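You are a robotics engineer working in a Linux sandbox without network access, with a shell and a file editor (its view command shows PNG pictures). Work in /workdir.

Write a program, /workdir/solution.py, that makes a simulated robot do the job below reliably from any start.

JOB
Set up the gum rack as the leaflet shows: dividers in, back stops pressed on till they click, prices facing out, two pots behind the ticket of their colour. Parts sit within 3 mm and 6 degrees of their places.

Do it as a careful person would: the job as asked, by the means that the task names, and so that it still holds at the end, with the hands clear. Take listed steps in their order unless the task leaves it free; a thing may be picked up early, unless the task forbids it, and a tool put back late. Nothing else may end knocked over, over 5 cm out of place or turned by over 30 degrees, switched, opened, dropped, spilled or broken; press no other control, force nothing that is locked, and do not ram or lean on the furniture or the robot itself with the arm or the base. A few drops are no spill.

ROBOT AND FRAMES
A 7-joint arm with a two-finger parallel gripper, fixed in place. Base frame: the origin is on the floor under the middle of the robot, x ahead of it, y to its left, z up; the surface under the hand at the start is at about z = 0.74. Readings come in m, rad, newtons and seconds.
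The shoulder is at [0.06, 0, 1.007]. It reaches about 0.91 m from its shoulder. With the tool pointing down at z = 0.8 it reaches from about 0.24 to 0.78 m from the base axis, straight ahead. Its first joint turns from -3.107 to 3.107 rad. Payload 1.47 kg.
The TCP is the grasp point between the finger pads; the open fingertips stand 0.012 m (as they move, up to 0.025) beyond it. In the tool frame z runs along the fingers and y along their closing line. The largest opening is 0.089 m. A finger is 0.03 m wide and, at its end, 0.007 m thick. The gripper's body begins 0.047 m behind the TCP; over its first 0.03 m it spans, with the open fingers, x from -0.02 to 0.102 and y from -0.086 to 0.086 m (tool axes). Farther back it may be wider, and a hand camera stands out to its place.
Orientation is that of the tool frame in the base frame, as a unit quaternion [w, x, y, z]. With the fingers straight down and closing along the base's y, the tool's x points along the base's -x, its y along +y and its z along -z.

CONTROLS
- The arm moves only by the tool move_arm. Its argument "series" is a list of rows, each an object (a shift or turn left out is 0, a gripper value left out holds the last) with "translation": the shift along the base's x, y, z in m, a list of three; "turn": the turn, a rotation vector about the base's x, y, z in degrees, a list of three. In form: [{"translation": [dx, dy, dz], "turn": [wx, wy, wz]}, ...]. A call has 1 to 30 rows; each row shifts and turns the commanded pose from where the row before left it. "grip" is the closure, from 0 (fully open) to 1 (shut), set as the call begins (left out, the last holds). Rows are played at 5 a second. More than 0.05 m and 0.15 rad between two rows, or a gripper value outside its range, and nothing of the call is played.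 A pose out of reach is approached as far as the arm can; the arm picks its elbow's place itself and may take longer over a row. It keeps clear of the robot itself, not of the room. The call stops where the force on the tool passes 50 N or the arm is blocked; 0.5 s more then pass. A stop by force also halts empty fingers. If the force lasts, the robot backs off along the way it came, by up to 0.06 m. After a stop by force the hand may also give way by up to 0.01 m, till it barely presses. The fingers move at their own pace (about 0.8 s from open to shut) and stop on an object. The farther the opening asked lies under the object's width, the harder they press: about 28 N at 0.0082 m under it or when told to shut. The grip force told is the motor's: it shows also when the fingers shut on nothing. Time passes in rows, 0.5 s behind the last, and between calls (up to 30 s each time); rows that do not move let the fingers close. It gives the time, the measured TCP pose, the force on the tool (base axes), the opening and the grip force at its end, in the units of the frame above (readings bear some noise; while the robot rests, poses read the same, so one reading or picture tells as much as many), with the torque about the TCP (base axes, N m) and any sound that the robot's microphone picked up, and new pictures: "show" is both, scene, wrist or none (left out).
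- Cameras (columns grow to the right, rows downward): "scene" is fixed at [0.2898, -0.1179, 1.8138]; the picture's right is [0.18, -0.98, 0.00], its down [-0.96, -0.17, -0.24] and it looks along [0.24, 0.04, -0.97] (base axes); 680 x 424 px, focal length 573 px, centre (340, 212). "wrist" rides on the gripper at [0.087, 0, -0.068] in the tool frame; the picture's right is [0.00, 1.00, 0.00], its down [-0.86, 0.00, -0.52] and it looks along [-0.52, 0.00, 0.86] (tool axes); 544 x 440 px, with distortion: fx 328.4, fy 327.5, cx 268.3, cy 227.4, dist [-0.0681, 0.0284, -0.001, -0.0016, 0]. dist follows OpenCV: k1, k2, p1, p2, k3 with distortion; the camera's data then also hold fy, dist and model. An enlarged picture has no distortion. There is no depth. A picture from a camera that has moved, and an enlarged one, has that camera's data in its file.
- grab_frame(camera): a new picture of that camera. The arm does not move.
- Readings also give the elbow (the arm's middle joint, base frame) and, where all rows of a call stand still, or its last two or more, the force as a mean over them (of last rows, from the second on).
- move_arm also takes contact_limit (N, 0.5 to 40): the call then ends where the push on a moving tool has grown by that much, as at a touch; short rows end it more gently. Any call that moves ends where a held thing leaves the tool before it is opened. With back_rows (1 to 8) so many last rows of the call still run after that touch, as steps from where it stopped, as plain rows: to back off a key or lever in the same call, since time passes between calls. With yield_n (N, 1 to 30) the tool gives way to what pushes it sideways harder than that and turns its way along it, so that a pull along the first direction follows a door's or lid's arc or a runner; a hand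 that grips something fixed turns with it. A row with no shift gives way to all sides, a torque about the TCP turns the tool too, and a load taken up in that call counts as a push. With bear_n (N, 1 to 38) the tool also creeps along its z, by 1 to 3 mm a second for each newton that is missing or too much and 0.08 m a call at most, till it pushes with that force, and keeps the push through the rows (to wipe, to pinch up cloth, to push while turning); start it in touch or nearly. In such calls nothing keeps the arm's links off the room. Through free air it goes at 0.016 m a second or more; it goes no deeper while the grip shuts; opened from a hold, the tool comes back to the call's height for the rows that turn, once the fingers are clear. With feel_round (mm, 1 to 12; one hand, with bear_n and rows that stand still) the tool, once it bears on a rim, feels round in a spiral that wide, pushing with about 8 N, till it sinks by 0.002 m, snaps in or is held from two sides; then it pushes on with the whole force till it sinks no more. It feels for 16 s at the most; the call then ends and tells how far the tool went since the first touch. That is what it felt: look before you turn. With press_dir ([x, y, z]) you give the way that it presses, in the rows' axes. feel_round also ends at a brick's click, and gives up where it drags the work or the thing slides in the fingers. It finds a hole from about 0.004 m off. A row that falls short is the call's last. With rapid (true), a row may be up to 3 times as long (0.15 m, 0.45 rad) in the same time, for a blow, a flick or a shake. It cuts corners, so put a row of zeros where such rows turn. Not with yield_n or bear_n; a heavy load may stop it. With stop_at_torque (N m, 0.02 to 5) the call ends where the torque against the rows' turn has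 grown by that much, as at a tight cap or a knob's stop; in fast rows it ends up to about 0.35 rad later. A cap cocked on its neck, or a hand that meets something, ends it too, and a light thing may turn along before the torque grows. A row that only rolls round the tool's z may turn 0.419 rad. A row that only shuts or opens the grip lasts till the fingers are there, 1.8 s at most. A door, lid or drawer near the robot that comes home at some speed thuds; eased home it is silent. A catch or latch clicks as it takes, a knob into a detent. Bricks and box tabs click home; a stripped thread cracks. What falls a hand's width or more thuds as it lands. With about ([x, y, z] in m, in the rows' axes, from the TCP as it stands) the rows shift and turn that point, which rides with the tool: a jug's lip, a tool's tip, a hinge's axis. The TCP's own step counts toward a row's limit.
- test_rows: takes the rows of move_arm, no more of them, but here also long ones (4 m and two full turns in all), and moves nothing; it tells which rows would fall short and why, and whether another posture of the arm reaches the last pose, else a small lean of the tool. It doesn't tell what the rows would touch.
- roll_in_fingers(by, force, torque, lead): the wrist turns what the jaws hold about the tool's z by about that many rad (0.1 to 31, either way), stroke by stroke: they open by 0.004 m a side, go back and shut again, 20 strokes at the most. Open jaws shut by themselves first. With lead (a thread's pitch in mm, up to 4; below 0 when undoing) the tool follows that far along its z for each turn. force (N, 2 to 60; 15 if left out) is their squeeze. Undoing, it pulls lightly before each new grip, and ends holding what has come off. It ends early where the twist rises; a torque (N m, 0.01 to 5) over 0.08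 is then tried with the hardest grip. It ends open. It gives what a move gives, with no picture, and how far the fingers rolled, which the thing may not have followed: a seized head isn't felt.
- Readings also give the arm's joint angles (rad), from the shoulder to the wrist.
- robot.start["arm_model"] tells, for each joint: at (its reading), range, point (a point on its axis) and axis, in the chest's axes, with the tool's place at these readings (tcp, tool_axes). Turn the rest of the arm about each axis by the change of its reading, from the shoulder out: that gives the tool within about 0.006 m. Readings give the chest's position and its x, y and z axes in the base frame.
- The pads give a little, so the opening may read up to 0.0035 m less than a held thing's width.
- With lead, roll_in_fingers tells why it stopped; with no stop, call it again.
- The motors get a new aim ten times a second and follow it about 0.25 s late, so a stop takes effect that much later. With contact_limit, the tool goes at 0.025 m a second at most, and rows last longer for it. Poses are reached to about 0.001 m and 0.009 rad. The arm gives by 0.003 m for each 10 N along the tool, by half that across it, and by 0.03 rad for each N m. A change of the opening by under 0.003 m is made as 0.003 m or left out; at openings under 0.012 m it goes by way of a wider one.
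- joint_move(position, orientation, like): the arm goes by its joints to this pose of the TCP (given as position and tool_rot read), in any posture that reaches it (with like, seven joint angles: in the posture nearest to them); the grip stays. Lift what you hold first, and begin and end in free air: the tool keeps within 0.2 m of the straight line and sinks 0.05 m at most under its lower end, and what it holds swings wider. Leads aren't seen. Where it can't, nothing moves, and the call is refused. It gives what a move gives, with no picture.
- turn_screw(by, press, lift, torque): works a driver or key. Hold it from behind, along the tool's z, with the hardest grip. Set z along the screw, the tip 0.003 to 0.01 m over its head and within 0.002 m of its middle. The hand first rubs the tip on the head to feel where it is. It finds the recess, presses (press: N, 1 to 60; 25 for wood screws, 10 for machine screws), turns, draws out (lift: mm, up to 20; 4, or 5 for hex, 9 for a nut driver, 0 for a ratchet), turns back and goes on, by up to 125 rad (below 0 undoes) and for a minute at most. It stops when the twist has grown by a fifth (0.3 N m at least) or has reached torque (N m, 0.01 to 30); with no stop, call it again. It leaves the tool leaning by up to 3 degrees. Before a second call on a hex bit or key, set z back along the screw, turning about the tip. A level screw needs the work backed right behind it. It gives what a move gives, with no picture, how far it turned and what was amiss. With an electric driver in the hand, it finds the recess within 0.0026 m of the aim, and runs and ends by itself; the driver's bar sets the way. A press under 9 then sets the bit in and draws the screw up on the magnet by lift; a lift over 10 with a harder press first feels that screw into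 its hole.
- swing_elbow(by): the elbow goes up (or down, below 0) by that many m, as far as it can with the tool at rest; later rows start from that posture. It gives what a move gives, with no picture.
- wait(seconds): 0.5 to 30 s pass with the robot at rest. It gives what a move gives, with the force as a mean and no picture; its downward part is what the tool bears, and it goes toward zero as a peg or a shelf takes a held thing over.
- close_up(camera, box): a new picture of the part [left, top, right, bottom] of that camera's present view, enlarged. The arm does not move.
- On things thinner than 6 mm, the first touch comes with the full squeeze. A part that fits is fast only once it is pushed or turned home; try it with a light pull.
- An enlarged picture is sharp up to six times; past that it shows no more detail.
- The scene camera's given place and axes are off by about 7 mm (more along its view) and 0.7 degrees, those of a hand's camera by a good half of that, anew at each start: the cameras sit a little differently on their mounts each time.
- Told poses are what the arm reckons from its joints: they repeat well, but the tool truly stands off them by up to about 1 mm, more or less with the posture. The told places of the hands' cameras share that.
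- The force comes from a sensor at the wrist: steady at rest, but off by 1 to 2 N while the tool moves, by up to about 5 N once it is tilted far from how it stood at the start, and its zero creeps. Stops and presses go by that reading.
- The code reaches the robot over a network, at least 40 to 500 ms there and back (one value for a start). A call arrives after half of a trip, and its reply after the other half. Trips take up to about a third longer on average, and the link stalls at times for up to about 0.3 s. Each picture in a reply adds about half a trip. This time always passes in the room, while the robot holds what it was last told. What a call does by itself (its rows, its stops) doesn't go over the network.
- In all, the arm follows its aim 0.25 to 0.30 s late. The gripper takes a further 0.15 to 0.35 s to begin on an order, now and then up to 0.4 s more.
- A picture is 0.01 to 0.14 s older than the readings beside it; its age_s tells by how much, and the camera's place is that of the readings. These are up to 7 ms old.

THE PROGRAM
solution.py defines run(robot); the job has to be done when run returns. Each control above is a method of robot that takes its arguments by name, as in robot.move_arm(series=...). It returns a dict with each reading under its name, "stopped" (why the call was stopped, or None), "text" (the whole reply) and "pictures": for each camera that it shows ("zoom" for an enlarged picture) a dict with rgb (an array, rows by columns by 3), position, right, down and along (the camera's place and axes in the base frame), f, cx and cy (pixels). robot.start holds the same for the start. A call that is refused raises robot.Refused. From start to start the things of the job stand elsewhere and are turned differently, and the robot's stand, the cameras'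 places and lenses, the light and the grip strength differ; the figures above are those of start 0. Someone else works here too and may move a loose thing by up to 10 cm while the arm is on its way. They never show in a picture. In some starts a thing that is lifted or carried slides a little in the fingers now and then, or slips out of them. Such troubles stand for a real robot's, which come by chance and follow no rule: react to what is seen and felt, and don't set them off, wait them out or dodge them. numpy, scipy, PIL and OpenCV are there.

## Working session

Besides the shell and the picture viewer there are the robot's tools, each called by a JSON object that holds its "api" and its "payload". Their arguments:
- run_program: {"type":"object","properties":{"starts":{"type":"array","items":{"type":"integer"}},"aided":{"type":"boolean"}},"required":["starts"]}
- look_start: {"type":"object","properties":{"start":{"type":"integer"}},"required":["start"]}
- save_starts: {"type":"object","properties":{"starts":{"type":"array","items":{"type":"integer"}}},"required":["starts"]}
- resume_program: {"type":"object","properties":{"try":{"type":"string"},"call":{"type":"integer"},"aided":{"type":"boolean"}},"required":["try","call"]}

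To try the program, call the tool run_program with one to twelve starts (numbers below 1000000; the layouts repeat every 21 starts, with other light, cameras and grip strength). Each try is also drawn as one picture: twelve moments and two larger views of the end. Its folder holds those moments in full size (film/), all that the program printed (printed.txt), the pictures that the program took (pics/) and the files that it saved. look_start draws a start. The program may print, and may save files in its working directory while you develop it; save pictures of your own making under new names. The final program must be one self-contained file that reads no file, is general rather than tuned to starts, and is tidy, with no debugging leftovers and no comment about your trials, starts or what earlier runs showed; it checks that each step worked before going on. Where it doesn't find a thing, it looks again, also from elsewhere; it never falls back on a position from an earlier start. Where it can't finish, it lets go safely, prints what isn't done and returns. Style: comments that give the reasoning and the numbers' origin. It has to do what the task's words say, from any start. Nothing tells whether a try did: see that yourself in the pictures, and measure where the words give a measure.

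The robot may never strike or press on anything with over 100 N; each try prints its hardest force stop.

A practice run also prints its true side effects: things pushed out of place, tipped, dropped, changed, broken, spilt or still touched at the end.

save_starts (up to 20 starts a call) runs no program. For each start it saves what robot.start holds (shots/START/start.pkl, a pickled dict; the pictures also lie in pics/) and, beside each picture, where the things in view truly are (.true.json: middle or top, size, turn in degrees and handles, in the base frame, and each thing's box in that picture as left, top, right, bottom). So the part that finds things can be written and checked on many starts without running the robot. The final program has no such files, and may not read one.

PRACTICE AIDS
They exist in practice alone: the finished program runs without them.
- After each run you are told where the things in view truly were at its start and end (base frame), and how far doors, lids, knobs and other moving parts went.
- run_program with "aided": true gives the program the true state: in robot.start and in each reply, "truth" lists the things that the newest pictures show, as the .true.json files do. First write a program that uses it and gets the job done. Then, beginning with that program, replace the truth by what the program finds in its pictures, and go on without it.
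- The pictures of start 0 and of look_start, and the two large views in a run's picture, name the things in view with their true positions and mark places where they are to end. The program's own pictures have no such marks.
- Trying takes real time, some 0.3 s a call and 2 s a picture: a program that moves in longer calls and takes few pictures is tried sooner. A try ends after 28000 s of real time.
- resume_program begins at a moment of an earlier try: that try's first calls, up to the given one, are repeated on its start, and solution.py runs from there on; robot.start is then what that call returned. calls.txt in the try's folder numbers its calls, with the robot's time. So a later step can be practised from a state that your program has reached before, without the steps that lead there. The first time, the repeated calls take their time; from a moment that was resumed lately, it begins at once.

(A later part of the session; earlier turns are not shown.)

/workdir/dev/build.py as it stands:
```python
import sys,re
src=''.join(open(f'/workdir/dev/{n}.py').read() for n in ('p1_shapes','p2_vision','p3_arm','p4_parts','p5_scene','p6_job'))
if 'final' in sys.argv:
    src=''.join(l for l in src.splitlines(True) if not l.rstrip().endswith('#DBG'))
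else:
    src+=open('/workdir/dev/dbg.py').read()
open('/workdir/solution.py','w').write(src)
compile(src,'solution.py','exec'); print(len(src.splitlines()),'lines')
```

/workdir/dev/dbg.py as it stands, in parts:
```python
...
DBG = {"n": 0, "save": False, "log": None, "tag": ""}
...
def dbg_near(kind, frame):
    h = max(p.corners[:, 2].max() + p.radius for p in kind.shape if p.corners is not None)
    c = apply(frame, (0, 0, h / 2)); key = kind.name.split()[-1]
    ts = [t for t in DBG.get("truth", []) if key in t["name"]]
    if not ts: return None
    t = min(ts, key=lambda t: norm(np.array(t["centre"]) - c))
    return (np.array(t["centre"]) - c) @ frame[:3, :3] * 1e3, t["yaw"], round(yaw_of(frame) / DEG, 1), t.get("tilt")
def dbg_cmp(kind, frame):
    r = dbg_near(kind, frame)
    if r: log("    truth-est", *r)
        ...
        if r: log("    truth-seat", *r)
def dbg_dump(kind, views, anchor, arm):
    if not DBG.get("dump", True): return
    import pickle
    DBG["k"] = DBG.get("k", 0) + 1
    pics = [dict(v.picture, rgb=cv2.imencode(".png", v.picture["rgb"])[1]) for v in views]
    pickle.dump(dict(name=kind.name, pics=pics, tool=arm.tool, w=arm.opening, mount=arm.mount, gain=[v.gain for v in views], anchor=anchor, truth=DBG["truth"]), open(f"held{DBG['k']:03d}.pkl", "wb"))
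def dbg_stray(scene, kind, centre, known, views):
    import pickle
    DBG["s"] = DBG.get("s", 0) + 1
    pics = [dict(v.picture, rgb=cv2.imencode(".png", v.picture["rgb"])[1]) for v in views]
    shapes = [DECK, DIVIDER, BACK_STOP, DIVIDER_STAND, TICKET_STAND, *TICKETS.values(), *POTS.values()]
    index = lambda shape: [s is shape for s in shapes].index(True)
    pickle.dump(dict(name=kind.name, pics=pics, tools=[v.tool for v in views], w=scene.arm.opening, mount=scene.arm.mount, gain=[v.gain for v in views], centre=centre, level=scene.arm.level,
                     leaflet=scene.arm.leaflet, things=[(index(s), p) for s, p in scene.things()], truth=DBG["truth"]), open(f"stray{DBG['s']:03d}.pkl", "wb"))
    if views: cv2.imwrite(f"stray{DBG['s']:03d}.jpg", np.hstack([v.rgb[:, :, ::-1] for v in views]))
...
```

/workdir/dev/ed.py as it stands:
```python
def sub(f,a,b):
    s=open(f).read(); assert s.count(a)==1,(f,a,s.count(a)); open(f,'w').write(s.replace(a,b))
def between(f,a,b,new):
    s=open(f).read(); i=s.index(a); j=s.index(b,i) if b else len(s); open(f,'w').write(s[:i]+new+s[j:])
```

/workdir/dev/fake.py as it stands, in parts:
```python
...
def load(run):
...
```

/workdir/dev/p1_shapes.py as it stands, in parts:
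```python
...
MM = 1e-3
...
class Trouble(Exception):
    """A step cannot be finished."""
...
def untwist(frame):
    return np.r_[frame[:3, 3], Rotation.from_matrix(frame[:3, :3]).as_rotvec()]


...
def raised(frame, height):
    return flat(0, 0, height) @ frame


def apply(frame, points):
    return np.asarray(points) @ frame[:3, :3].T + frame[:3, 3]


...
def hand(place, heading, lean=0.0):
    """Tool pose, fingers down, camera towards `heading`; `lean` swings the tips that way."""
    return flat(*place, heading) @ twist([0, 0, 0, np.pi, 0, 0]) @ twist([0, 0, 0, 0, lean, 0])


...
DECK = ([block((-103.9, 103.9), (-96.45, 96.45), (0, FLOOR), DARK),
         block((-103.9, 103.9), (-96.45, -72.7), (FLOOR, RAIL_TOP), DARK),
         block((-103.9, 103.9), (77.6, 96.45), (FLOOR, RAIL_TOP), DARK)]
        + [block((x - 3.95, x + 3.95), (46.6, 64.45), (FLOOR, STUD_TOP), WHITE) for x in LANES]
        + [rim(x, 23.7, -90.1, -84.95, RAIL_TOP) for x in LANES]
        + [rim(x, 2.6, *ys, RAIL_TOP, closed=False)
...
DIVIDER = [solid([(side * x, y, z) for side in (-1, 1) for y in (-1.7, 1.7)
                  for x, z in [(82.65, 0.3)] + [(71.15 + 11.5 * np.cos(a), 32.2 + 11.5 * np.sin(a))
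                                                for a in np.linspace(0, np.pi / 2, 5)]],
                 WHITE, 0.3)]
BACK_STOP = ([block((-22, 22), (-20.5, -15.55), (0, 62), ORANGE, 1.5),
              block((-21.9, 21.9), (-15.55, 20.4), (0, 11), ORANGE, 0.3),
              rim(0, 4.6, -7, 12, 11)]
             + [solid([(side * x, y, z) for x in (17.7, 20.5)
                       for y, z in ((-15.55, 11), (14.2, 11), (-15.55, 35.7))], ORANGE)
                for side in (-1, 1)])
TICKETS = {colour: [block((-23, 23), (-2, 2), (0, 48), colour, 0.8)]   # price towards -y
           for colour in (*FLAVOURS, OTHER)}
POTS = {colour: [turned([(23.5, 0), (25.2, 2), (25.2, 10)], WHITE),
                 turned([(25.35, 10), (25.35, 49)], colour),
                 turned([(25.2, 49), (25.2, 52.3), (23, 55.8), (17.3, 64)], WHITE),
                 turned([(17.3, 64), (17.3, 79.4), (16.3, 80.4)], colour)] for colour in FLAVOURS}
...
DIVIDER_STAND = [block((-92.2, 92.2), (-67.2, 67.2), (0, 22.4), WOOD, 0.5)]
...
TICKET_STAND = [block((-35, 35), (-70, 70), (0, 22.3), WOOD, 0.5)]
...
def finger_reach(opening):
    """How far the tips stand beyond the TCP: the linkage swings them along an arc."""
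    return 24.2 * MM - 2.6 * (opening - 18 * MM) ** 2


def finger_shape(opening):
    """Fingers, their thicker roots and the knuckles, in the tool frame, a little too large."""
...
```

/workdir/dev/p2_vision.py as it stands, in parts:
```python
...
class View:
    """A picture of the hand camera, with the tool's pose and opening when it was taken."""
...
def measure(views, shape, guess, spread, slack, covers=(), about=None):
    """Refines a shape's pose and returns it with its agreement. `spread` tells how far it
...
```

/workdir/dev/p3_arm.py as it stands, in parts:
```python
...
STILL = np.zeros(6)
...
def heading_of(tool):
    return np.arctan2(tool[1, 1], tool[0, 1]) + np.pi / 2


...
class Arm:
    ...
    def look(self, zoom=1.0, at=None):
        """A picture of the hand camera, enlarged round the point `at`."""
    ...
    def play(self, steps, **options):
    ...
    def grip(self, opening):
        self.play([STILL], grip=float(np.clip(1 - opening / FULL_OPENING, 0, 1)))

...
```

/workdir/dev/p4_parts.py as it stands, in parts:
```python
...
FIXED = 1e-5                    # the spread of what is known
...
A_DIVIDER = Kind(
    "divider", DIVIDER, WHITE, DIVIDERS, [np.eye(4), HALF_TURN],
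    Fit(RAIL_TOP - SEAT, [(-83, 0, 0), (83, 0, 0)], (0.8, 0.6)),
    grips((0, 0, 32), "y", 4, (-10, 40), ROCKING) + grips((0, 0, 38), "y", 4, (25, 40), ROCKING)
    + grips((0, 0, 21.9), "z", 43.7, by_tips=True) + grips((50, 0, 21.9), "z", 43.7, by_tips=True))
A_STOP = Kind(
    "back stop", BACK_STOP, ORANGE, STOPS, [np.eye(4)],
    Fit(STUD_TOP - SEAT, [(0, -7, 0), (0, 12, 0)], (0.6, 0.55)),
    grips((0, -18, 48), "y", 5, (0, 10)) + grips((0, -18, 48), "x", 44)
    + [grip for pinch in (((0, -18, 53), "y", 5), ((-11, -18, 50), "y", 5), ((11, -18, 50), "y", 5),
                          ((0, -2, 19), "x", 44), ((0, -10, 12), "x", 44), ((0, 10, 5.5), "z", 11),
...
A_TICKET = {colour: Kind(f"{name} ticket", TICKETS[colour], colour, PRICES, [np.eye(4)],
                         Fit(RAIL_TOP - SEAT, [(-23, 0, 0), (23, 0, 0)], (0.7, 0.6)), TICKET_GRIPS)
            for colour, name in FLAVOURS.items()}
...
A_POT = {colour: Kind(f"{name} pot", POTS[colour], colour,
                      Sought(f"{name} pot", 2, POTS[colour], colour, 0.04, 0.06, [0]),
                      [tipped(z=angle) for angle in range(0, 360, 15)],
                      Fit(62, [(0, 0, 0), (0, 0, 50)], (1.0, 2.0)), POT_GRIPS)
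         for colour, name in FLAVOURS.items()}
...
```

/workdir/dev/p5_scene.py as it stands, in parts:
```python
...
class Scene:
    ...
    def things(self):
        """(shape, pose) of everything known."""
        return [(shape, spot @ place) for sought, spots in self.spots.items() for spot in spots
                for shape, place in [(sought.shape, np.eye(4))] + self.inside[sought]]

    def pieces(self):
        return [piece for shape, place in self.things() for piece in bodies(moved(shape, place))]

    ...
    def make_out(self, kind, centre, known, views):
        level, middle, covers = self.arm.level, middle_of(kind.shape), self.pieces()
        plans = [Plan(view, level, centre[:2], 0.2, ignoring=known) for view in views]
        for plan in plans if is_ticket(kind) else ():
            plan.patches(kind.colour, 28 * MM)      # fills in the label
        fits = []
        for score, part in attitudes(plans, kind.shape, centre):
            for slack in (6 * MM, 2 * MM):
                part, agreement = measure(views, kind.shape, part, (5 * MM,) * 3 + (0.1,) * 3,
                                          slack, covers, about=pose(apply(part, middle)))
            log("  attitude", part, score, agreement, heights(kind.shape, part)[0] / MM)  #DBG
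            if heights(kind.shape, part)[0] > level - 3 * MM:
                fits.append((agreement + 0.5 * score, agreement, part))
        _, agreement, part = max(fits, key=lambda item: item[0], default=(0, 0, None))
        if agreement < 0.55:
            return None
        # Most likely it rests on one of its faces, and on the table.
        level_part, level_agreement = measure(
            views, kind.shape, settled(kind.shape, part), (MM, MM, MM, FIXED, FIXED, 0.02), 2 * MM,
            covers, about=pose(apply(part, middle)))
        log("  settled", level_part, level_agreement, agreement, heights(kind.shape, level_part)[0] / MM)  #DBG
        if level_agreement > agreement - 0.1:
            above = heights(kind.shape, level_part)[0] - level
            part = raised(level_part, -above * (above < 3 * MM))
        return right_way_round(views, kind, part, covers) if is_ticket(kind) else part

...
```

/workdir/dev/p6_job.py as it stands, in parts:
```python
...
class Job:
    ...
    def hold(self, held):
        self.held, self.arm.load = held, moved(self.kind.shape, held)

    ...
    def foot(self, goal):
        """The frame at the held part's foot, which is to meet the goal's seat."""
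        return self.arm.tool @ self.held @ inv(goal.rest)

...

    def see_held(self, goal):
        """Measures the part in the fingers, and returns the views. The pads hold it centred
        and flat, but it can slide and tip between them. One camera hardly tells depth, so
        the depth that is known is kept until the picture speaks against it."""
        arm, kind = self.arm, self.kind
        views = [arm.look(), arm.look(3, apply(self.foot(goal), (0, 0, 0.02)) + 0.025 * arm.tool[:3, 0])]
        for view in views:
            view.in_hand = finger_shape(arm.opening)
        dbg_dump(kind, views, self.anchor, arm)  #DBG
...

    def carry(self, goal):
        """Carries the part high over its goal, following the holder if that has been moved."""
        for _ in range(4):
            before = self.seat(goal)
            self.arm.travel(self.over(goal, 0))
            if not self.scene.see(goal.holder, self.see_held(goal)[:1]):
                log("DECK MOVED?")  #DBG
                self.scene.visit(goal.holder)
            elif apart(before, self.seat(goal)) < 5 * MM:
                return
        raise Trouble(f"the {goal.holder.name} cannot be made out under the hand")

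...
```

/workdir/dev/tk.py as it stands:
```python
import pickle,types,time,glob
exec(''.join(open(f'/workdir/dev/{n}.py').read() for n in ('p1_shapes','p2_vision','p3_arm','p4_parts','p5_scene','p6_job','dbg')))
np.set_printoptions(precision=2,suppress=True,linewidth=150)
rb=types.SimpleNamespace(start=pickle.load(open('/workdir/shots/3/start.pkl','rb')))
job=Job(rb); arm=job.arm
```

```bash
cd /workdir/dev && cat > t5.py <<'E'
import pickle,numpy as np,sys
np.set_printoptions(precision=1,suppress=True,linewidth=170)
L=sum((pickle.load(open(f,'rb')) for f in sys.argv[1:]),[])
import collections
A=collections.defaultdict(list)
for e in L: A[e['name'].split()[-1]].append(e['a0'])
for k,v in A.items(): print(k,len(v),np.round(np.percentile(v,[0,5,25,50,75]),2).tolist())
for e in L:
    best=max(e['H'],key=lambda h:h[0])
    big=e['rs'] is not None and abs(e['rs'][2])>1.3
    if big or best[0]>e['a0']+0.04 or e['a0']<0.7:
        print(e['f'][8:-4],e['name'][-7:],'a0 %.2f'%e['a0'],(e['s0']*1e3)[[0,2,4]],'anch',e['rs'],'|',' '.join('%.2f:%.1f,%.1f,%.0f'%(h[0],*(h[1]*1e3)[[0,2,4]]) for h in e['H']))
E
python3 t5.py h1.pkl h2.pkl
```

```text
divider 103 [0.65, 0.97, 1.0, 1.0, 1.0]
stop 58 [0.63, 0.65, 0.68, 0.82, 0.96]
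ticket 42 [0.92, 0.93, 0.96, 0.98, 1.0]
pot 48 [0.53, 0.8, 0.86, 0.89, 0.92]
011_start21/held010 ck stop a0 0.71 [ 0.1 -0.7  3.4] anch [ 0.4 -0.6  1.6] | 0.72:0.5,-1.3,5 0.53:3.4,-0.9,-72 0.53:3.3,-1.4,7 0.28:2.8,8.3,6 0.27:1.5,10.2,10
011_start21/held011 ck stop a0 0.98 [-0.3 -0.6  4.6] anch [-62.7   0.1 -93.4] | 0.99:-0.3,-0.7,7 0.77:2.4,-0.6,-62 0.56:0.3,1.6,43 0.37:0.2,10.0,-8 0.38:-0.5,12.5,-35
011_start21/held012 ck stop a0 0.68 [-0.1 -0.8  1.2] anch [-62.9  -0.7 -10.5] | 0.68:0.3,-1.3,3 0.51:2.9,-1.4,7 0.33:3.9,-0.8,128 0.28:1.4,7.9,45 0.27:1.6,9.8,8
011_start22/held010 ck stop a0 0.64 [ 0.1 -0.6  2.6] anch [0.3 0.2 1.7] | 0.67:0.4,-1.2,4 0.52:3.3,-0.7,-72 0.51:3.1,-1.4,22 0.26:1.8,7.9,36 0.27:1.3,10.3,5
011_start22/held011 ck stop a0 0.93 [-0.1  2.2  0.6] anch [-63.4   0.8 -93.6] | 0.97:-0.4,2.8,1 0.97:-0.4,2.8,1 0.74:2.3,3.2,-76 0.71:2.4,2.7,-1 0.36:0.2,11.9,10
011_start22/held012 ck stop a0 0.68 [0.5 1.4 1.7] anch [-63.3  -1.  -14.2] | 0.68:0.0,2.0,1 0.68:0.0,2.0,1 0.50:2.9,2.0,2 0.35:4.0,2.4,130 0.28:1.8,10.1,46
011_start22/held013 ck stop a0 0.90 [ 0.4  2.7 -0.4] anch [-1.1  1.  -3.3] | 0.96:-0.2,3.6,-1 0.96:-0.2,3.6,-1 0.76:2.1,3.9,-65 0.67:2.4,3.6,4 0.33:0.1,11.9,-18
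011_start22/held014 ck stop a0 0.68 [1.2 1.7 1.3] anch [-0.7  0.8 -2.9] | 0.71:0.2,3.0,-1 0.71:0.2,3.0,-1 0.52:3.0,3.4,-77 0.52:3.0,2.9,4 0.29:2.8,10.5,35
011_start22/held017  ticket a0 0.97 [2.4 0.2 1.5] anch [-0.3  0.7 -4.4] | 0.97:1.3,2.2,7 0.97:1.1,3.0,-5 0.97:0.8,3.8,-13 0.97:0.5,4.8,-20 0.78:1.0,11.3,9
011_start22/held018  ticket a0 1.00 [2.4 0.1 1.5] anch [-0.8  0.6 -4.5] | 1.00:1.4,1.9,8 1.00:1.3,2.6,-2 1.00:1.1,3.4,-11 1.00:0.7,4.1,-14 0.97:-1.1,8.0,-13
011_start23/held009 ck stop a0 0.93 [-0.2 -0.2 10.7] anch [-0.5  0.8  1.7] | 0.94:-0.2,-0.3,13 0.95:-0.2,-0.3,13 0.96:-0.3,-0.3,14 0.30:0.7,9.6,17 0.29:0.3,11.7,-13
011_start23/held010 ck stop a0 0.65 [ 0.  -0.6 10.4] anch [-0.6 -0.4  1.7] | 0.66:0.3,-1.0,14 0.56:3.4,-0.1,-64 0.49:3.2,-0.4,6 0.22:1.4,9.1,31 0.23:0.3,11.2,20
011_start23/held011 ck stop a0 0.94 [-0.2 -0.1 10.3] anch [-61.    0.4 -92.9] | 0.95:-0.3,-0.2,13 0.95:-0.3,-0.2,13 0.94:-0.3,-0.1,13 0.28:0.9,9.5,3 0.29:0.7,11.1,-20
011_start23/held012 ck stop a0 0.67 [ 0.  -0.6 10.7] anch [-62.2   1.  -11.6] | 0.68:0.2,-1.0,14 0.56:3.2,-0.1,-58 0.51:3.0,-0.2,4 0.25:1.7,8.9,27 0.25:0.4,11.7,6
011_start23/held014 ck stop a0 0.63 [ 0.1 -0.6  9.3] anch [-0.2 -0.6  1.3] | 0.63:0.3,-1.0,13 0.54:3.3,-0.0,-64 0.46:3.2,-0.4,6 0.22:1.5,8.5,42 0.22:1.3,11.6,16
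011_start23/held015  ticket a0 0.96 [ 0.7 -0.   0.9] anch [-1.4  0.7  1.5] | 0.96:0.7,-0.3,7 0.96:0.5,1.1,-16 0.93:-0.1,2.8,-33 0.85:0.1,6.1,12 0.82:-0.7,9.2,9
011_start23/held017  ticket a0 0.99 [ 0.2 -0.1  0.7] anch [-0.5  0.4  1.4] | 0.98:0.6,-0.7,0 0.99:0.4,-0.5,-1 0.86:0.1,4.0,16 0.83:-0.0,5.9,13 0.76:-0.6,9.6,15
011_start23/held019  ticket a0 0.93 [ 0.2 -0.1  0.7] anch [-1.3  0.3  2. ] | 0.92:0.6,-0.6,2 0.92:0.2,-0.1,3 0.84:-1.8,4.1,8 0.83:-0.4,6.3,8 0.81:-1.5,9.0,-2
011_start23/held020  ticket a0 0.97 [ 0.2 -0.   0.7] anch [-0.5  0.3  1.8] | 0.96:0.9,-1.2,0 0.97:0.7,-0.9,-1 0.97:-0.9,1.7,12 0.97:-1.1,2.6,-1 0.83:-1.0,9.8,4
011_start23/held023 ach pot a0 0.84 [ 1.   1.6 -8.5] anch [ 0.4 -0.6 -2.4] | 0.93:1.0,2.2,-11 0.93:0.9,2.2,-11 0.93:0.9,2.2,-10 0.94:1.0,2.4,-14 0.93:1.0,2.5,-14
011_start23/held024 ach pot a0 0.79 [0.4 0.7 5.1] anch [ 0.4  0.3 -2.5] | 0.97:0.7,2.3,-7 0.97:0.6,2.3,-7 0.97:0.6,2.3,-6 0.97:0.6,2.3,-6 0.44:0.7,12.9,-4
011_start23/held025 rry pot a0 0.88 [-0.1 -0.7  1.5] anch [ 0.2 -0.1  1.6] | 0.88:1.0,-1.5,-12 0.89:0.9,-1.4,-11 0.88:0.9,-1.4,-11 0.47:0.1,5.3,8 0.44:0.7,10.8,-2
011_start23/held026 rry pot a0 0.93 [ 0.1 -0.8 -2.2] anch [0.7 0.5 1.4] | 0.94:0.8,-1.3,-11 0.93:0.8,-1.3,-10 0.48:0.6,7.7,-5 0.46:1.0,8.3,-14 0.48:1.4,9.6,-28
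011_start23/held028 int pot a0 0.93 [-0.2 -0.2 -3.4] anch [1.  0.  1.7] | 0.92:-0.3,-0.1,-2 0.92:-0.3,-0.1,-1 0.92:-0.4,-0.0,-1 0.92:-0.2,0.0,-4 0.36:-1.6,11.5,-13
011_start23/held029 ach pot a0 0.87 [ 0.5 -0.7 -2. ] anch [ 0.2 -0.   1.6] | 0.89:1.0,-1.3,-9 0.89:1.0,-1.3,-8 0.90:1.0,-1.2,-8 0.70:1.6,2.0,-26 0.57:2.4,8.8,-60
011_start24/held010 ck stop a0 0.66 [ 0.  -0.4 10.1] anch [ 0.3 -0.6  0.6] | 0.66:0.1,-0.7,14 0.54:3.1,0.4,-74 0.48:2.9,-0.0,5 0.20:1.7,8.9,33 0.22:0.3,10.9,33
011_start24/held011 ck stop a0 0.98 [-0.4 -0.1  9.8] anch [-61.1  -0.9 -94.7] | 0.98:-0.4,-0.2,12 0.98:-0.4,-0.2,12 0.98:-0.5,-0.1,13 0.33:0.1,10.0,5 0.33:-0.2,12.6,-32
011_start24/held012 ck stop a0 0.70 [-0.2 -0.5 11.4] anch [-62.   -0.  -10.4] | 0.70:-0.0,-0.8,14 0.54:3.2,0.1,-72 0.51:2.8,-0.1,1 0.26:0.4,9.3,16 0.27:0.4,11.1,22
011_start25/held004 divider a0 0.65 [ 0.2 -0.1  0.6] anch [1.1 0.5 0.8] | 0.65:0.3,-0.4,-2 0.72:0.1,0.6,8 0.75:-0.2,1.8,21 0.58:-0.6,3.6,35 0.46:-0.9,7.2,53
011_start26/held007 divider a0 0.99 [ 0.   0.4 -2. ] anch [-0.9  0.3 -2.1] | 1.00:0.0,2.8,-1 1.00:-0.1,4.0,5 1.00:-0.1,4.9,9 1.00:-0.2,5.6,12 1.00:-0.3,6.4,16
011_start26/held010 ck stop a0 0.67 [-0.5 -0.1  6.3] anch [-0.8 -0.   1.3] | 0.67:-0.6,-0.2,8 0.57:2.8,-0.1,-79 0.51:2.5,-0.4,2 0.31:0.2,9.9,4 0.29:0.3,12.8,3
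011_start27/held011 ck stop a0 0.99 [-1.2  0.5  4.9] anch [-61.5  -0.3 -93.9] | 0.98:-1.4,0.7,7 0.78:0.4,0.1,-31 0.60:1.7,0.7,25 0.37:0.7,10.1,-23 0.37:1.3,10.0,8
011_start27/held012 ck stop a0 0.69 [-0.9  0.1  7.8] anch [-59.9   0.3 -12.3] | 0.71:-0.9,0.1,10 0.52:2.4,-0.3,-25 0.56:1.8,0.4,51 0.27:1.5,7.5,30 0.34:1.1,10.4,10
011_start27/held015  ticket a0 0.92 [ 0.3 -0.   0.2] anch [-0.1 -0.2  1.4] | 0.92:0.4,-0.4,4 0.91:-0.1,1.6,-13 0.86:-0.5,3.5,-31 0.78:0.2,9.4,17 0.80:0.5,12.5,23
011_start28/held003 divider a0 1.00 [ 0.1 -0.3  3.4] anch [ 0.2 -0.3  2. ] | 0.97:0.1,0.8,-8 0.92:-0.1,1.9,1 0.89:-0.4,3.3,14 0.83:-0.8,5.4,31 0.73:-0.9,8.4,24
011_start28/held009 ck stop a0 0.99 [-0.7 -0.1  8.7] anch [0.2 0.9 1.9] | 0.99:-0.8,-0.1,12 0.84:2.2,0.1,-69 0.68:2.1,0.1,10 0.38:-1.0,10.5,14 0.37:-1.3,12.7,-17
011_start28/held010 ck stop a0 0.68 [-0.2 -0.6  2.5] anch [0.3 0.3 2.1] | 0.68:-0.0,-0.9,4 0.49:2.5,-0.5,8 0.35:2.9,-0.0,95 0.23:2.4,8.9,5 0.22:0.7,10.8,15
011_start28/held011 ck stop a0 0.98 [-0.5 -0.4  9.1] anch [-61.2   1.  -93.2] | 0.98:-0.7,-0.5,16 0.84:2.2,-0.3,-61 0.65:2.0,-0.3,17 0.39:-0.3,9.1,24 0.38:0.0,10.7,-13
011_start28/held012 ck stop a0 0.67 [-0.3 -0.7  7.5] anch [-62.7   0.9  -9.9] | 0.67:-0.2,-1.1,13 0.52:2.4,-0.7,14 0.33:3.2,-0.2,143 0.23:2.2,8.4,17 0.23:0.7,11.3,7
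011_start28/held013 ck stop a0 0.97 [-0.6 -0.4  1. ] anch [0.3 1.1 1.8] | 0.96:-0.4,-0.6,1 0.83:1.8,-0.3,-61 0.51:1.4,-0.2,79 0.38:0.1,10.3,-16 0.38:-0.7,11.7,-15
011_start28/held014 ck stop a0 0.69 [-0.4 -0.7  1.4] anch [-0.1  0.5  1.8] | 0.69:-0.2,-1.1,2 0.51:2.2,-0.7,7 0.34:3.2,-0.2,138 0.23:2.3,7.5,22 0.23:0.9,10.6,3
011_start28/held015  ticket a0 0.92 [-0.3 -0.  -1.1] anch [0.3 1.1 1.1] | 0.95:0.1,-0.2,-14 0.97:-0.7,2.2,-34 0.78:-0.3,5.9,-8 0.78:-0.2,9.0,-5 0.77:-1.1,11.7,-19
011_start28/held018  ticket a0 0.96 [-0.5 -0.2 -0.5] anch [-0.3  0.8  1.5] | 0.97:0.3,-1.4,-6 0.97:0.1,-0.7,-13 0.94:0.3,3.4,-10 0.79:0.9,8.4,14 0.75:1.1,11.4,16
011_start28/held020  ticket a0 1.00 [ 0.  -0.1  0. ] anch [0.5 0.2 1.4] | 1.00:0.8,-1.5,-3 1.00:0.5,-0.4,-13 0.90:1.3,6.9,34 0.90:0.8,8.7,15 0.90:0.4,10.4,-3
011_start28/held022 int pot a0 0.93 [ 0.3 -0.6 -4.7] anch [ 1.6 -0.3  1.9] | 0.94:1.0,-1.0,-13 0.94:1.0,-1.0,-13 0.93:1.0,-1.0,-13 0.51:1.1,8.8,-14 0.50:1.8,10.5,-32
011_start28/held024 ach pot a0 0.95 [ 0.7 -0.6 -8.2] anch [ 1.5 -0.7  1.4] | 0.95:0.9,-0.7,-11 0.95:0.9,-0.7,-11 0.95:0.9,-0.6,-10 0.48:2.4,11.9,-47 0.48:2.4,12.6,-48
011_start28/held025 rry pot a0 0.87 [-0.  -0.4 -4.9] anch [ 0.3 -0.3  1.2] | 0.92:1.2,-1.3,-20 0.93:0.9,-1.0,-16 0.91:0.4,-0.7,-11 0.61:1.1,3.1,-42 0.42:-0.1,10.5,-50
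011_start28/held026 rry pot a0 0.91 [-0.  -0.5 -4.9] anch [ 1.4 -0.4  1.3] | 0.92:1.1,-1.2,-18 0.93:1.1,-1.2,-18 0.94:1.0,-1.1,-16 0.48:1.1,9.9,-17 0.48:1.4,11.0,-25
011_start28/held027 int pot a0 0.99 [2.  0.3 3.7] anch [ 1.6 -0.1  2.1] | 0.99:2.0,0.4,4 0.99:2.0,0.5,4 0.99:2.0,0.5,4 0.99:2.0,0.5,4 0.99:2.0,0.5,4
011_start28/held028 int pot a0 0.99 [2.  0.3 4.6] anch [ 2.5 -0.2  1.4] | 0.99:2.0,0.4,5 0.99:2.0,0.5,5 0.99:2.0,0.5,6 0.99:2.0,0.5,6 0.99:2.0,0.5,6
011_start28/held031 rry pot a0 0.83 [-0.  -0.4 -0. ] anch [ 0.  -0.6  1.7] | 0.83:0.0,-0.6,-1 0.83:0.0,-0.5,-1 0.82:-0.0,-0.4,-0 0.70:0.1,2.7,-3 0.59:-0.1,10.9,-8
011_start28/held032 rry pot a0 0.89 [-0.  -0.4  1.4] anch [-0.3 -0.5  1.8] | 0.91:0.1,-0.6,-0 0.89:-0.0,-0.5,1 0.88:-0.4,0.2,8 0.72:0.1,2.7,-1 0.61:0.3,7.0,-3
011_start29/held005 divider a0 1.00 [ 0.1  0.1 -1. ] anch [-0.4  1.3 -2.5] | 1.00:0.0,3.4,-3 1.00:-0.1,4.0,-0 1.00:-0.1,4.5,2 1.00:-0.1,5.0,4 1.00:-0.2,5.7,8
011_start29/held006 divider a0 1.00 [ 0.1  0.1 -1.1] anch [ 0.1  0.6 -2.4] | 1.00:0.0,3.3,-2 1.00:0.0,3.9,-1 1.00:-0.0,4.4,1 1.00:-0.1,4.9,4 0.98:-0.2,5.8,11
011_start29/held009 ck stop a0 0.97 [-0.5 -0.3  9.2] anch [-0.3 -0.   1.4] | 0.98:-0.6,-0.3,12 0.97:-0.6,-0.3,12 0.98:-0.6,-0.3,13 0.36:-0.8,8.7,42 0.33:-1.6,11.9,8
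011_start29/held010 ck stop a0 0.68 [-0.3 -0.6  8.2] anch [-0.5  0.2  1.6] | 0.68:-0.1,-1.0,12 0.51:2.2,-1.0,-30 0.47:2.6,-0.5,41 0.32:0.1,10.2,3 0.29:1.4,10.5,12
011_start29/held011 ck stop a0 0.96 [-0.  -0.1  9.9] anch [-63.3  -1.4 -94.6] | 0.96:-0.1,-0.1,12 0.96:-0.1,-0.1,12 0.96:-0.0,-0.1,12 0.34:-0.0,10.0,20 0.35:-0.7,12.0,2
011_start29/held012 ck stop a0 0.67 [ 0.2 -0.4  8.2] anch [-61.7  -0.8 -10.4] | 0.67:0.4,-0.7,11 0.67:0.4,-0.7,11 0.49:3.3,-0.3,11 0.24:1.5,10.1,27 0.25:0.3,10.8,50
011_start29/held014 ck stop a0 0.69 [ 0.3 -0.6  6.5] anch [-1.1  0.9  0.8] | 0.70:0.5,-1.1,12 0.56:3.7,-0.5,-64 0.51:3.3,-0.7,16 0.34:1.4,8.8,49 0.32:0.3,11.0,41
011_start30/held005 divider a0 1.00 [-0.2 -0.3  3.3] anch [-0.2 -0.2  1.3] | 1.00:-0.2,-0.6,7 1.00:-0.3,0.1,10 1.00:-0.3,0.7,15 1.00:-0.4,1.4,19 0.95:-0.5,2.7,31
011_start6/held001 divider a0 1.00 [-0.  -0.3  2.5] anch [ 0.5 -0.5  1.5] | 1.00:0.0,-1.4,3 1.00:-0.5,-0.1,24 1.00:-0.8,1.2,40 0.98:-0.9,2.7,57 0.95:-0.6,5.0,70
011_start6/held009 ck stop a0 0.96 [0.8 1.8 3.6] anch [-0.7 -0.8 -1.6] | 0.96:0.1,2.9,5 0.95:0.1,2.9,5 0.95:0.1,2.9,5 0.91:0.6,3.0,-8 0.36:0.4,12.5,-4
011_start6/held010 ck stop a0 0.74 [1.3 1.2 9.6] anch [-1.  -0.2 -1.7] | 0.75:0.5,2.2,8 0.75:0.5,2.3,8 0.75:0.5,2.3,8 0.56:3.5,2.6,-9 0.30:2.9,10.5,38
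011_start6/held011 ck stop a0 0.93 [-0.1  0.2  5.9] anch [-61.7  -1.2 -93.4] | 0.94:-0.2,0.1,7 0.94:-0.2,0.1,7 0.91:0.4,0.1,-7 0.38:-0.2,10.3,16 0.38:-0.0,10.9,2
011_start6/held012 ck stop a0 0.76 [ 0.2 -0.4  7.8] anch [-62.8   0.6 -10.7] | 0.76:0.4,-0.7,11 0.76:0.4,-0.7,11 0.57:3.2,-0.2,5 0.36:2.7,7.7,34 0.36:1.3,10.1,26
011_start6/held013 ck stop a0 0.96 [-0.3  0.   7.2] anch [-0.8 -0.7  1.4] | 0.96:-0.4,-0.1,10 0.96:-0.4,-0.1,10 0.96:-0.2,-0.2,7 0.39:-0.4,10.3,15 0.40:-1.1,13.0,-15
011_start6/held016  ticket a0 0.98 [ 0.1 -0.3 -1.3] anch [-0.8 -0.4  1.4] | 0.99:0.8,-1.7,-6 0.98:0.5,-0.4,-15 0.91:1.0,5.3,12 0.92:0.6,7.3,-6 0.89:0.1,9.7,-26
011_start6/held017  ticket a0 0.94 [ 0.2 -0.3 -1.5] anch [-0.9 -0.5  1.7] | 0.94:1.0,-1.9,-4 0.94:0.6,-0.4,-15 0.90:0.1,2.0,-36 0.78:1.8,8.4,19 0.75:1.8,11.4,21
011_start6/held018  ticket a0 0.97 [ 0.2 -0.3 -1.5] anch [-0.  -0.2  1.4] | 0.97:1.0,-1.7,-7 0.96:0.7,-0.3,-19 0.92:1.0,4.7,3 0.91:0.6,6.7,-15 0.91:0.1,9.2,-35
012_start21/held009 ck stop a0 0.99 [-0.4 -0.3  4. ] anch [ 0.2 -0.1  1.7] | 0.99:-0.4,-0.3,5 0.79:2.6,-0.2,-72 0.66:2.3,-0.4,10 0.36:0.7,9.4,-6 0.35:0.4,10.4,-18
012_start21/held010 ck stop a0 0.67 [-0.2 -0.5  2.8] anch [0.2 0.2 1.1] | 0.67:0.0,-0.9,4 0.50:3.0,-1.1,2 0.32:4.0,-0.5,133 0.25:2.3,8.1,19 0.27:0.9,11.4,-1
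012_start21/held011 ck stop a0 0.97 [-0.2 -0.8 -0.4] anch [-60.1   0.2 -93.8] | 0.97:-0.2,-1.0,2 0.81:2.3,-0.8,-61 0.36:0.6,5.6,16 0.39:0.1,10.4,-20 0.36:0.4,12.8,-24
012_start21/held012 ck stop a0 0.64 [-0.3 -0.8  0.7] anch [-62.7  -0.2 -10. ] | 0.68:0.1,-1.4,2 0.51:2.9,-1.6,4 0.33:4.0,-1.0,130 0.27:1.4,8.1,35 0.26:1.5,10.2,-3
012_start21/held013 ck stop a0 0.88 [-0.   1.9 10.6] anch [ 0.2  0.6 -2.4] | 0.98:-0.7,3.0,19 0.99:-0.7,3.0,19 0.99:-0.7,3.0,19 0.50:-0.3,6.6,-26 0.39:-2.0,11.7,58
012_start21/held014 ck stop a0 0.68 [ 0.1 -0.1  0.5] anch [ 0.1 -0.7  0.2] | 0.68:0.2,-0.4,2 0.67:0.2,-0.4,2 0.42:2.9,-0.1,40 0.46:1.6,1.0,82 0.25:-0.1,11.1,-6
012_start21/held017  ticket a0 1.00 [-0.3  0.  -0.1] anch [-0.  -0.5  1.6] | 1.00:-0.2,0.0,-1 0.98:-0.9,2.1,-20 0.95:-1.4,3.8,-38 0.85:-1.8,8.5,-11 0.80:-2.0,11.2,-18
012_start21/held018  ticket a0 1.00 [ 0.  -0.1  0.1] anch [-0.2 -0.4  1.3] | 1.00:0.6,-1.1,-2 1.00:0.4,-0.3,-9 0.98:-1.7,3.6,-10 0.77:0.9,8.5,6 0.70:0.8,11.5,7
012_start21/held021  ticket a0 0.95 [ 0.6 -0.1  1.1] anch [0.9 0.1 1.4] | 0.94:0.8,-0.7,9 0.95:0.5,0.2,-0 0.86:0.5,5.2,10 0.85:-0.0,7.0,-5 0.77:-0.1,10.5,-2
012_start21/held024  ticket a0 1.00 [-0.6 -0.2 -0.1] anch [-0.2 -0.6  1.5] | 1.00:0.2,-1.1,-2 1.00:-1.4,1.0,-3 0.91:0.9,7.4,16 0.91:0.6,8.1,5 0.92:0.3,9.0,-10
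012_start21/held027 ach pot a0 0.92 [  0.7  -0.6 -10.9] anch [-1.3  0.4  1.6] | 0.92:0.8,-0.6,-12 0.90:0.6,-0.5,-10 0.90:0.4,-0.4,-8 0.63:2.1,3.4,-51 0.51:1.0,6.1,-52
012_start21/held028 ach pot a0 0.89 [ 0.4 -0.4 -8.2] anch [-0.5  0.7  1.5] | 0.89:0.5,-0.5,-9 0.89:0.3,-0.3,-6 0.63:1.0,2.0,-29 0.63:1.5,3.2,-41 0.54:1.5,5.6,-55
012_start21/held030 rry pot a0 0.95 [ 0.6 -0.7 -9.7] anch [-0.4  0.1  1.8] | 0.96:1.2,-1.1,-17 0.96:1.2,-1.0,-16 0.96:1.1,-1.0,-16 0.48:1.5,8.0,-25 0.46:0.6,12.3,-1
012_start21/held031 int pot a0 0.91 [-0.3 -0.5  1.2] anch [-0.8 -0.6  1.7] | 0.92:-0.5,-0.2,4 0.91:-0.5,-0.4,3 0.93:-0.5,-0.3,4 0.64:-0.0,6.2,-5 0.59:-0.1,8.8,-4
012_start21/held032 int pot a0 0.96 [-0.4 -0.5  3. ] anch [-1.3 -0.1  2.1] | 0.97:-0.5,-0.3,6 0.97:-0.6,-0.2,6 0.74:-0.2,2.4,-1 0.67:-0.1,7.5,-3 0.61:-0.0,9.0,-4
012_start21/held033 ach pot a0 0.53 [0.8 0.8 7.3] anch [-0.8 -0.8 -6.4] | 0.72:-1.9,2.2,48 0.78:-0.4,4.4,11 0.87:0.8,6.3,-17 0.86:0.8,6.3,-17 0.87:0.8,6.3,-17
012_start21/held034 ach pot a0 0.74 [ 0.2  0.4 -6.2] anch [-0.4  0.4 -4. ] | 0.82:0.8,1.4,-22 0.94:2.5,4.5,-66 0.94:2.5,4.5,-65 0.94:2.4,4.6,-64 0.94:2.4,4.6,-64
012_start21/held035 rry pot a0 0.82 [ 0.3 -0.5 -4.5] anch [-1.1  0.1  1.1] | 0.91:1.0,-1.0,-13 0.91:1.0,-0.9,-12 0.90:0.9,-0.9,-12 0.49:0.6,7.4,0 0.47:0.7,9.8,-4
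012_start21/held036 rry pot a0 0.96 [ 0.7 -0.9 -8. ] anch [-1.   0.3  2.1] | 0.94:1.0,-1.1,-12 0.94:1.0,-1.1,-12 0.94:1.0,-1.0,-12 0.94:0.9,-1.0,-11 0.66:1.9,2.1,-41
012_start22/held010 ck stop a0 0.66 [ 0.3 -0.4  3. ] anch [0.1 0.4 1.3] | 0.67:0.6,-0.9,4 0.53:3.6,-0.5,-74 0.50:3.5,-1.0,14 0.27:3.2,6.3,37 0.27:1.8,10.1,5
012_start22/held011 ck stop a0 0.95 [-0.6 -0.5  4.1] anch [-61.4   1.6 -94.1] | 0.95:-0.5,-0.6,5 0.76:2.2,-0.3,-67 0.36:0.9,5.8,17 0.40:0.1,9.3,-1 0.42:0.0,11.1,-31
012_start22/held012 ck stop a0 0.69 [-0.4 -0.7  0.3] anch [-62.5  -1.2 -11.1] | 0.69:-0.1,-1.1,2 0.52:2.8,-1.2,3 0.32:4.5,-0.7,110 0.28:2.3,7.1,24 0.28:1.8,9.3,-2
012_start22/held014 ck stop a0 0.67 [-0.1 -0.6 -0.5] anch [-0.8  0.1  0.4] | 0.67:0.1,-1.0,0 0.51:2.7,-1.0,7 0.32:3.6,-0.8,141 0.27:1.7,7.9,26 0.27:1.4,10.0,-4
012_start22/held018  ticket a0 0.98 [1.6 0.1 0.6] anch [-1.2  0.9 -3.7] | 0.98:1.3,0.7,-3 0.97:1.1,1.6,-13 0.97:0.7,3.1,-29 0.94:-0.4,5.9,-46 0.77:1.3,11.5,21
012_start22/held029 int pot a0 0.91 [ 0.2 -0.8 -2.5] anch [ 0.  -0.1  1.8] | 0.88:1.1,-1.6,-13 0.81:-0.1,-0.5,1 0.71:0.9,1.1,-20 0.63:0.8,3.1,-22 0.58:0.0,7.9,-28
012_start22/held030 int pot a0 0.88 [ 0.4 -0.7 -4.7] anch [-0.5  0.4  1.3] | 0.91:0.9,-1.5,-11 0.90:0.9,-1.5,-11 0.90:0.9,-1.3,-12 0.90:0.9,-1.3,-11 0.57:0.9,6.7,-39
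012_start22/held033 rry pot a0 0.84 [-0.2 -0.4  1.2] anch [0.9 0.6 1.3] | 0.87:0.1,-0.6,-3 0.86:0.0,-0.6,-2 0.85:-0.1,-0.5,0 0.47:-1.8,6.1,-11 0.44:-0.1,9.5,0
```

```bash
cd /workdir/dev && export OMP_NUM_THREADS=1 OPENBLAS_NUM_THREADS=1 && python3 - <<'E'
from ed import *
between('p6_job.py','    def see_held(self, goal):','    def carry(self, goal):','''    def held_pose(self, views):
        """(pose, agreement) of the part in the fingers. The pads hold it centred and flat, but
        it can slide and tip between them. One camera hardly tells depth, so the depth that
        is known is kept until the picture speaks against it."""
        tool, covers = self.arm.tool, self.scene.pieces()
        start = tool @ self.anchor
        about = hand(apply(start, self.grip.pinch), heading_of(tool))

        def fitted(guess, spread=(MM, 0.3 * MM, 0.4 * MM, 0.002, 0.006, 0.005), slack=2 * MM):
            return measure(views, self.kind.shape, guess, spread, slack, covers, about)

        part, agreement = fitted(start)
        shift = untwist(inv(about) @ part @ inv(start) @ about)
        log("  held", shift * 1e3, agreement)  #DBG
        in_place = (np.abs(shift[::2]) < (1.5 * MM, 1.5 * MM, 0.025)).all()
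        if in_place and agreement > 0.85:
            return part, agreement
        # Things slide down rather than sideways, and a little rather than far.
        best = agreement + 0.06 if in_place else 0.0
        for slide, slack in np.array([(0, 3), (4, 3), (8, 3), (12, 3), (0, 7), (0, 14)]) * MM:
            slid, _ = fitted(raised(start, -slide), (MM, FIXED, 5 * MM, FIXED, 10 * slack, FIXED),
                             slack)
            other, its_agreement = fitted(slid)
            if its_agreement > max(best, 0.55):
                best, self.anchor = its_agreement + 0.02, inv(tool) @ slid
                part, agreement = other, its_agreement
                log("  SLID", untwist(inv(about) @ part @ inv(start) @ about) * 1e3, agreement)  #DBG
        return part, agreement

    def see_held(self, goal):
        """Measures the part in the fingers, and returns the views."""
        arm = self.arm
        aim = apply(self.foot(goal), (0, 0, 0.02)) + 0.025 * arm.tool[:3, 0]
        views = [arm.look(), arm.look(3, aim)]
        for view in views:
            view.in_hand = finger_shape(arm.opening)
        dbg_dump(self.kind, views, self.anchor, arm, self.scene, self.grip)  #DBG
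        part, agreement = self.held_pose(views)
        dbg_cmp(self.kind, part)  #DBG
        if agreement < 0.55:
            arm.play([STILL])       # the opening tells whether it is still there
            raise Trouble(f"the {self.kind.name} cannot be made out in the fingers")
        self.hold(inv(arm.tool) @ part)
        for view in views:
            view.in_hand += arm.load
        return views

''')
sub('p5_scene.py','if level_agreement > agreement - 0.1:','if level_agreement > max(agreement - 0.2, 0.55):')
sub('dbg.py','def dbg_dump(kind, views, anchor, arm):','def dbg_dump(kind, views, anchor, arm, scene, grip):')
sub('dbg.py','anchor=anchor, truth','anchor=anchor, pinch=grip.pinch, things=dbg_things(scene), truth')
sub('dbg.py','def dbg_stray(','''def dbg_things(scene):
    shapes = [DECK, DIVIDER, BACK_STOP, DIVIDER_STAND, TICKET_STAND, *TICKETS.values(), *POTS.values()]
    return [([s is shape for s in shapes].index(True), p) for shape, p in scene.things()]
def dbg_stray(''')
E
cat > t4.py <<'E'
exec(open('/workdir/dev/tk.py').read())
import sys
log=lambda *a:None
KINDS={k.name:k for k in [A_DIVIDER,A_STOP,*A_TICKET.values(),*A_POT.values()]}
shapes = [DECK, DIVIDER, BACK_STOP, DIVIDER_STAND, TICKET_STAND, *TICKETS.values(), *POTS.values()]
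for f in sorted(sum((glob.glob(p) for p in sys.argv[1:]),[])):
    d=pickle.load(open(f,'rb')); kind=job.kind=KINDS[d['name']]
    views=[View(dict(p,rgb=cv2.imdecode(p['rgb'],1)),d['tool'],d['w'],d['mount'],g) for p,g in zip(d['pics'],d['gain'])]
    DBG['truth']=d['truth']; arm.tool=d['tool']; job.anchor=d['anchor']
    job.scene.things=lambda:[(shapes[i],p) for i,p in d.get('things',[])]
    job.grip=types.SimpleNamespace(pinch=d.get('pinch',apply(inv(d['anchor']),(0,0,finger_reach(d['w'])-10*MM))))
    start=d['tool']@d['anchor']
    p,a=job.held_pose(views); r=dbg_near(kind,p)
    ch=job.anchor is not d['anchor']
    if ch or (r and -10<r[0][2]<-0.5): print(f[8:-4],kind.name[-7:],'SLID' if ch else '    ','%.2f'%a,(untwist(inv(start)@p)*1e3).round(1),r and r[0].round(1))
E
python3 t4.py '../runs/011_start2[1-6]/held*.pkl' & python3 t4.py '../runs/011_start2[7-9]/held*.pkl' '../runs/011_start3*/held*.pkl' '../runs/011_start6/held*.pkl' '../runs/012_start*/held*.pkl' > o2.txt; wait; cat o2.txt
```

```text
011_start22/held011 ck stop SLID 0.97 [-0.5  0.1 -2.8 -0.8 -0.9  3.8] [-63.    1.  -90.8]
011_start22/held013 ck stop SLID 0.96 [-0.3  0.  -3.7 -0.7  0.8  3.9] [-0.8  0.9  0.3]
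011_start22/held014 ck stop SLID 0.71 [ 0.1 -0.1 -3.  -3.   0.5  3. ] [-0.9  0.8  0.1]
011_start22/held017  ticket SLID 0.96 [ 0.9 -0.2 -3.  -0.9  5.4  5.5] [-1.3  0.9 -1.4]
011_start22/held018  ticket SLID 1.00 [ 1.3 -0.2 -2.4 -1.1  0.5  6.7] [-2.1  0.8 -2.1]
011_start23/held023 ach pot SLID 0.93 [ 0.1  0.1 -2.2  2.4 11.  -0.2] [-0.2 -0.7 -0.2]
011_start23/held024 ach pot SLID 0.96 [ 0.1  0.1 -2.3  1.7  6.7  0.1] [ 0.1  0.3 -0.2]
011_start24/held003 divider      1.00 [ 0.6 -0.1 -0.   0.1 -1.8  1.9] [-0.6 -0.3 -0.6]
011_start24/held005 divider      1.00 [ 1.1 -0.1 -0.   0.3 -2.   1.8] [-0.7  0.2 -0.6]
011_start26/held007 divider      0.99 [-0.  -0.2 -0.4  1.3  2.   2.5] [-0.9  0.5 -1.7]
011_start26/held008 divider      1.00 [-0.  -0.2 -0.4  1.2  1.9  2.2] [-0.5  0.9 -0.7]
011_start28/held027 int pot SLID 0.99 [ 2.3 -0.  -0.5 -0.1 -4.3  0.1] [-0.6 -0.   2.5]
011_start28/held028 int pot SLID 0.99 [ 2.4 -0.  -0.5 -0.1 -5.4 -0.2] [ 0.4 -0.2  1.8]
011_start29/held001 divider      1.00 [ 0.3 -0.2 -0.  -0.4 -0.8  0.5] [ 0.1  0.9 -0.5]
011_start29/held005 divider      1.00 [ 0.  -0.2 -0.1  1.4  1.   0.7] [-0.4  1.5 -2.4]
011_start29/held006 divider      1.00 [ 0.1 -0.2 -0.1  1.1  1.1  1.1] [ 0.   0.9 -2.3]
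011_start6/held009 ck stop SLID 0.95 [-0.4  0.1 -2.9 -0.6  5.1  2. ] [-0.4 -1.   1.3]
012_start21/held013 ck stop SLID 0.99 [-0.2  0.1 -3.   0.5 19.3  2. ] [-0.1  0.5  0.6]
012_start21/held033 ach pot SLID 0.87 [  0.5   0.2  -6.2   0.9 -17.6  -0.6] [-0.6 -1.  -0.2]
012_start21/held034 ach pot SLID 0.94 [  2.6   0.2  -4.2   0.5 -65.5  -0.6] [-0.3  0.2  0.3]
012_start21/held035 rry pot SLID 0.91 [ -0.    0.2   1.    1.4 -12.6  -0.6] [-0.5 -0.   0.1]
012_start22/held018  ticket SLID 0.97 [ 1.  -0.1 -1.  -0.7  7.7  4.9] [-2.4  1.  -2.7]
```

```bash
cd /workdir/dev && python3 build.py
```

```text
2083 lines
```

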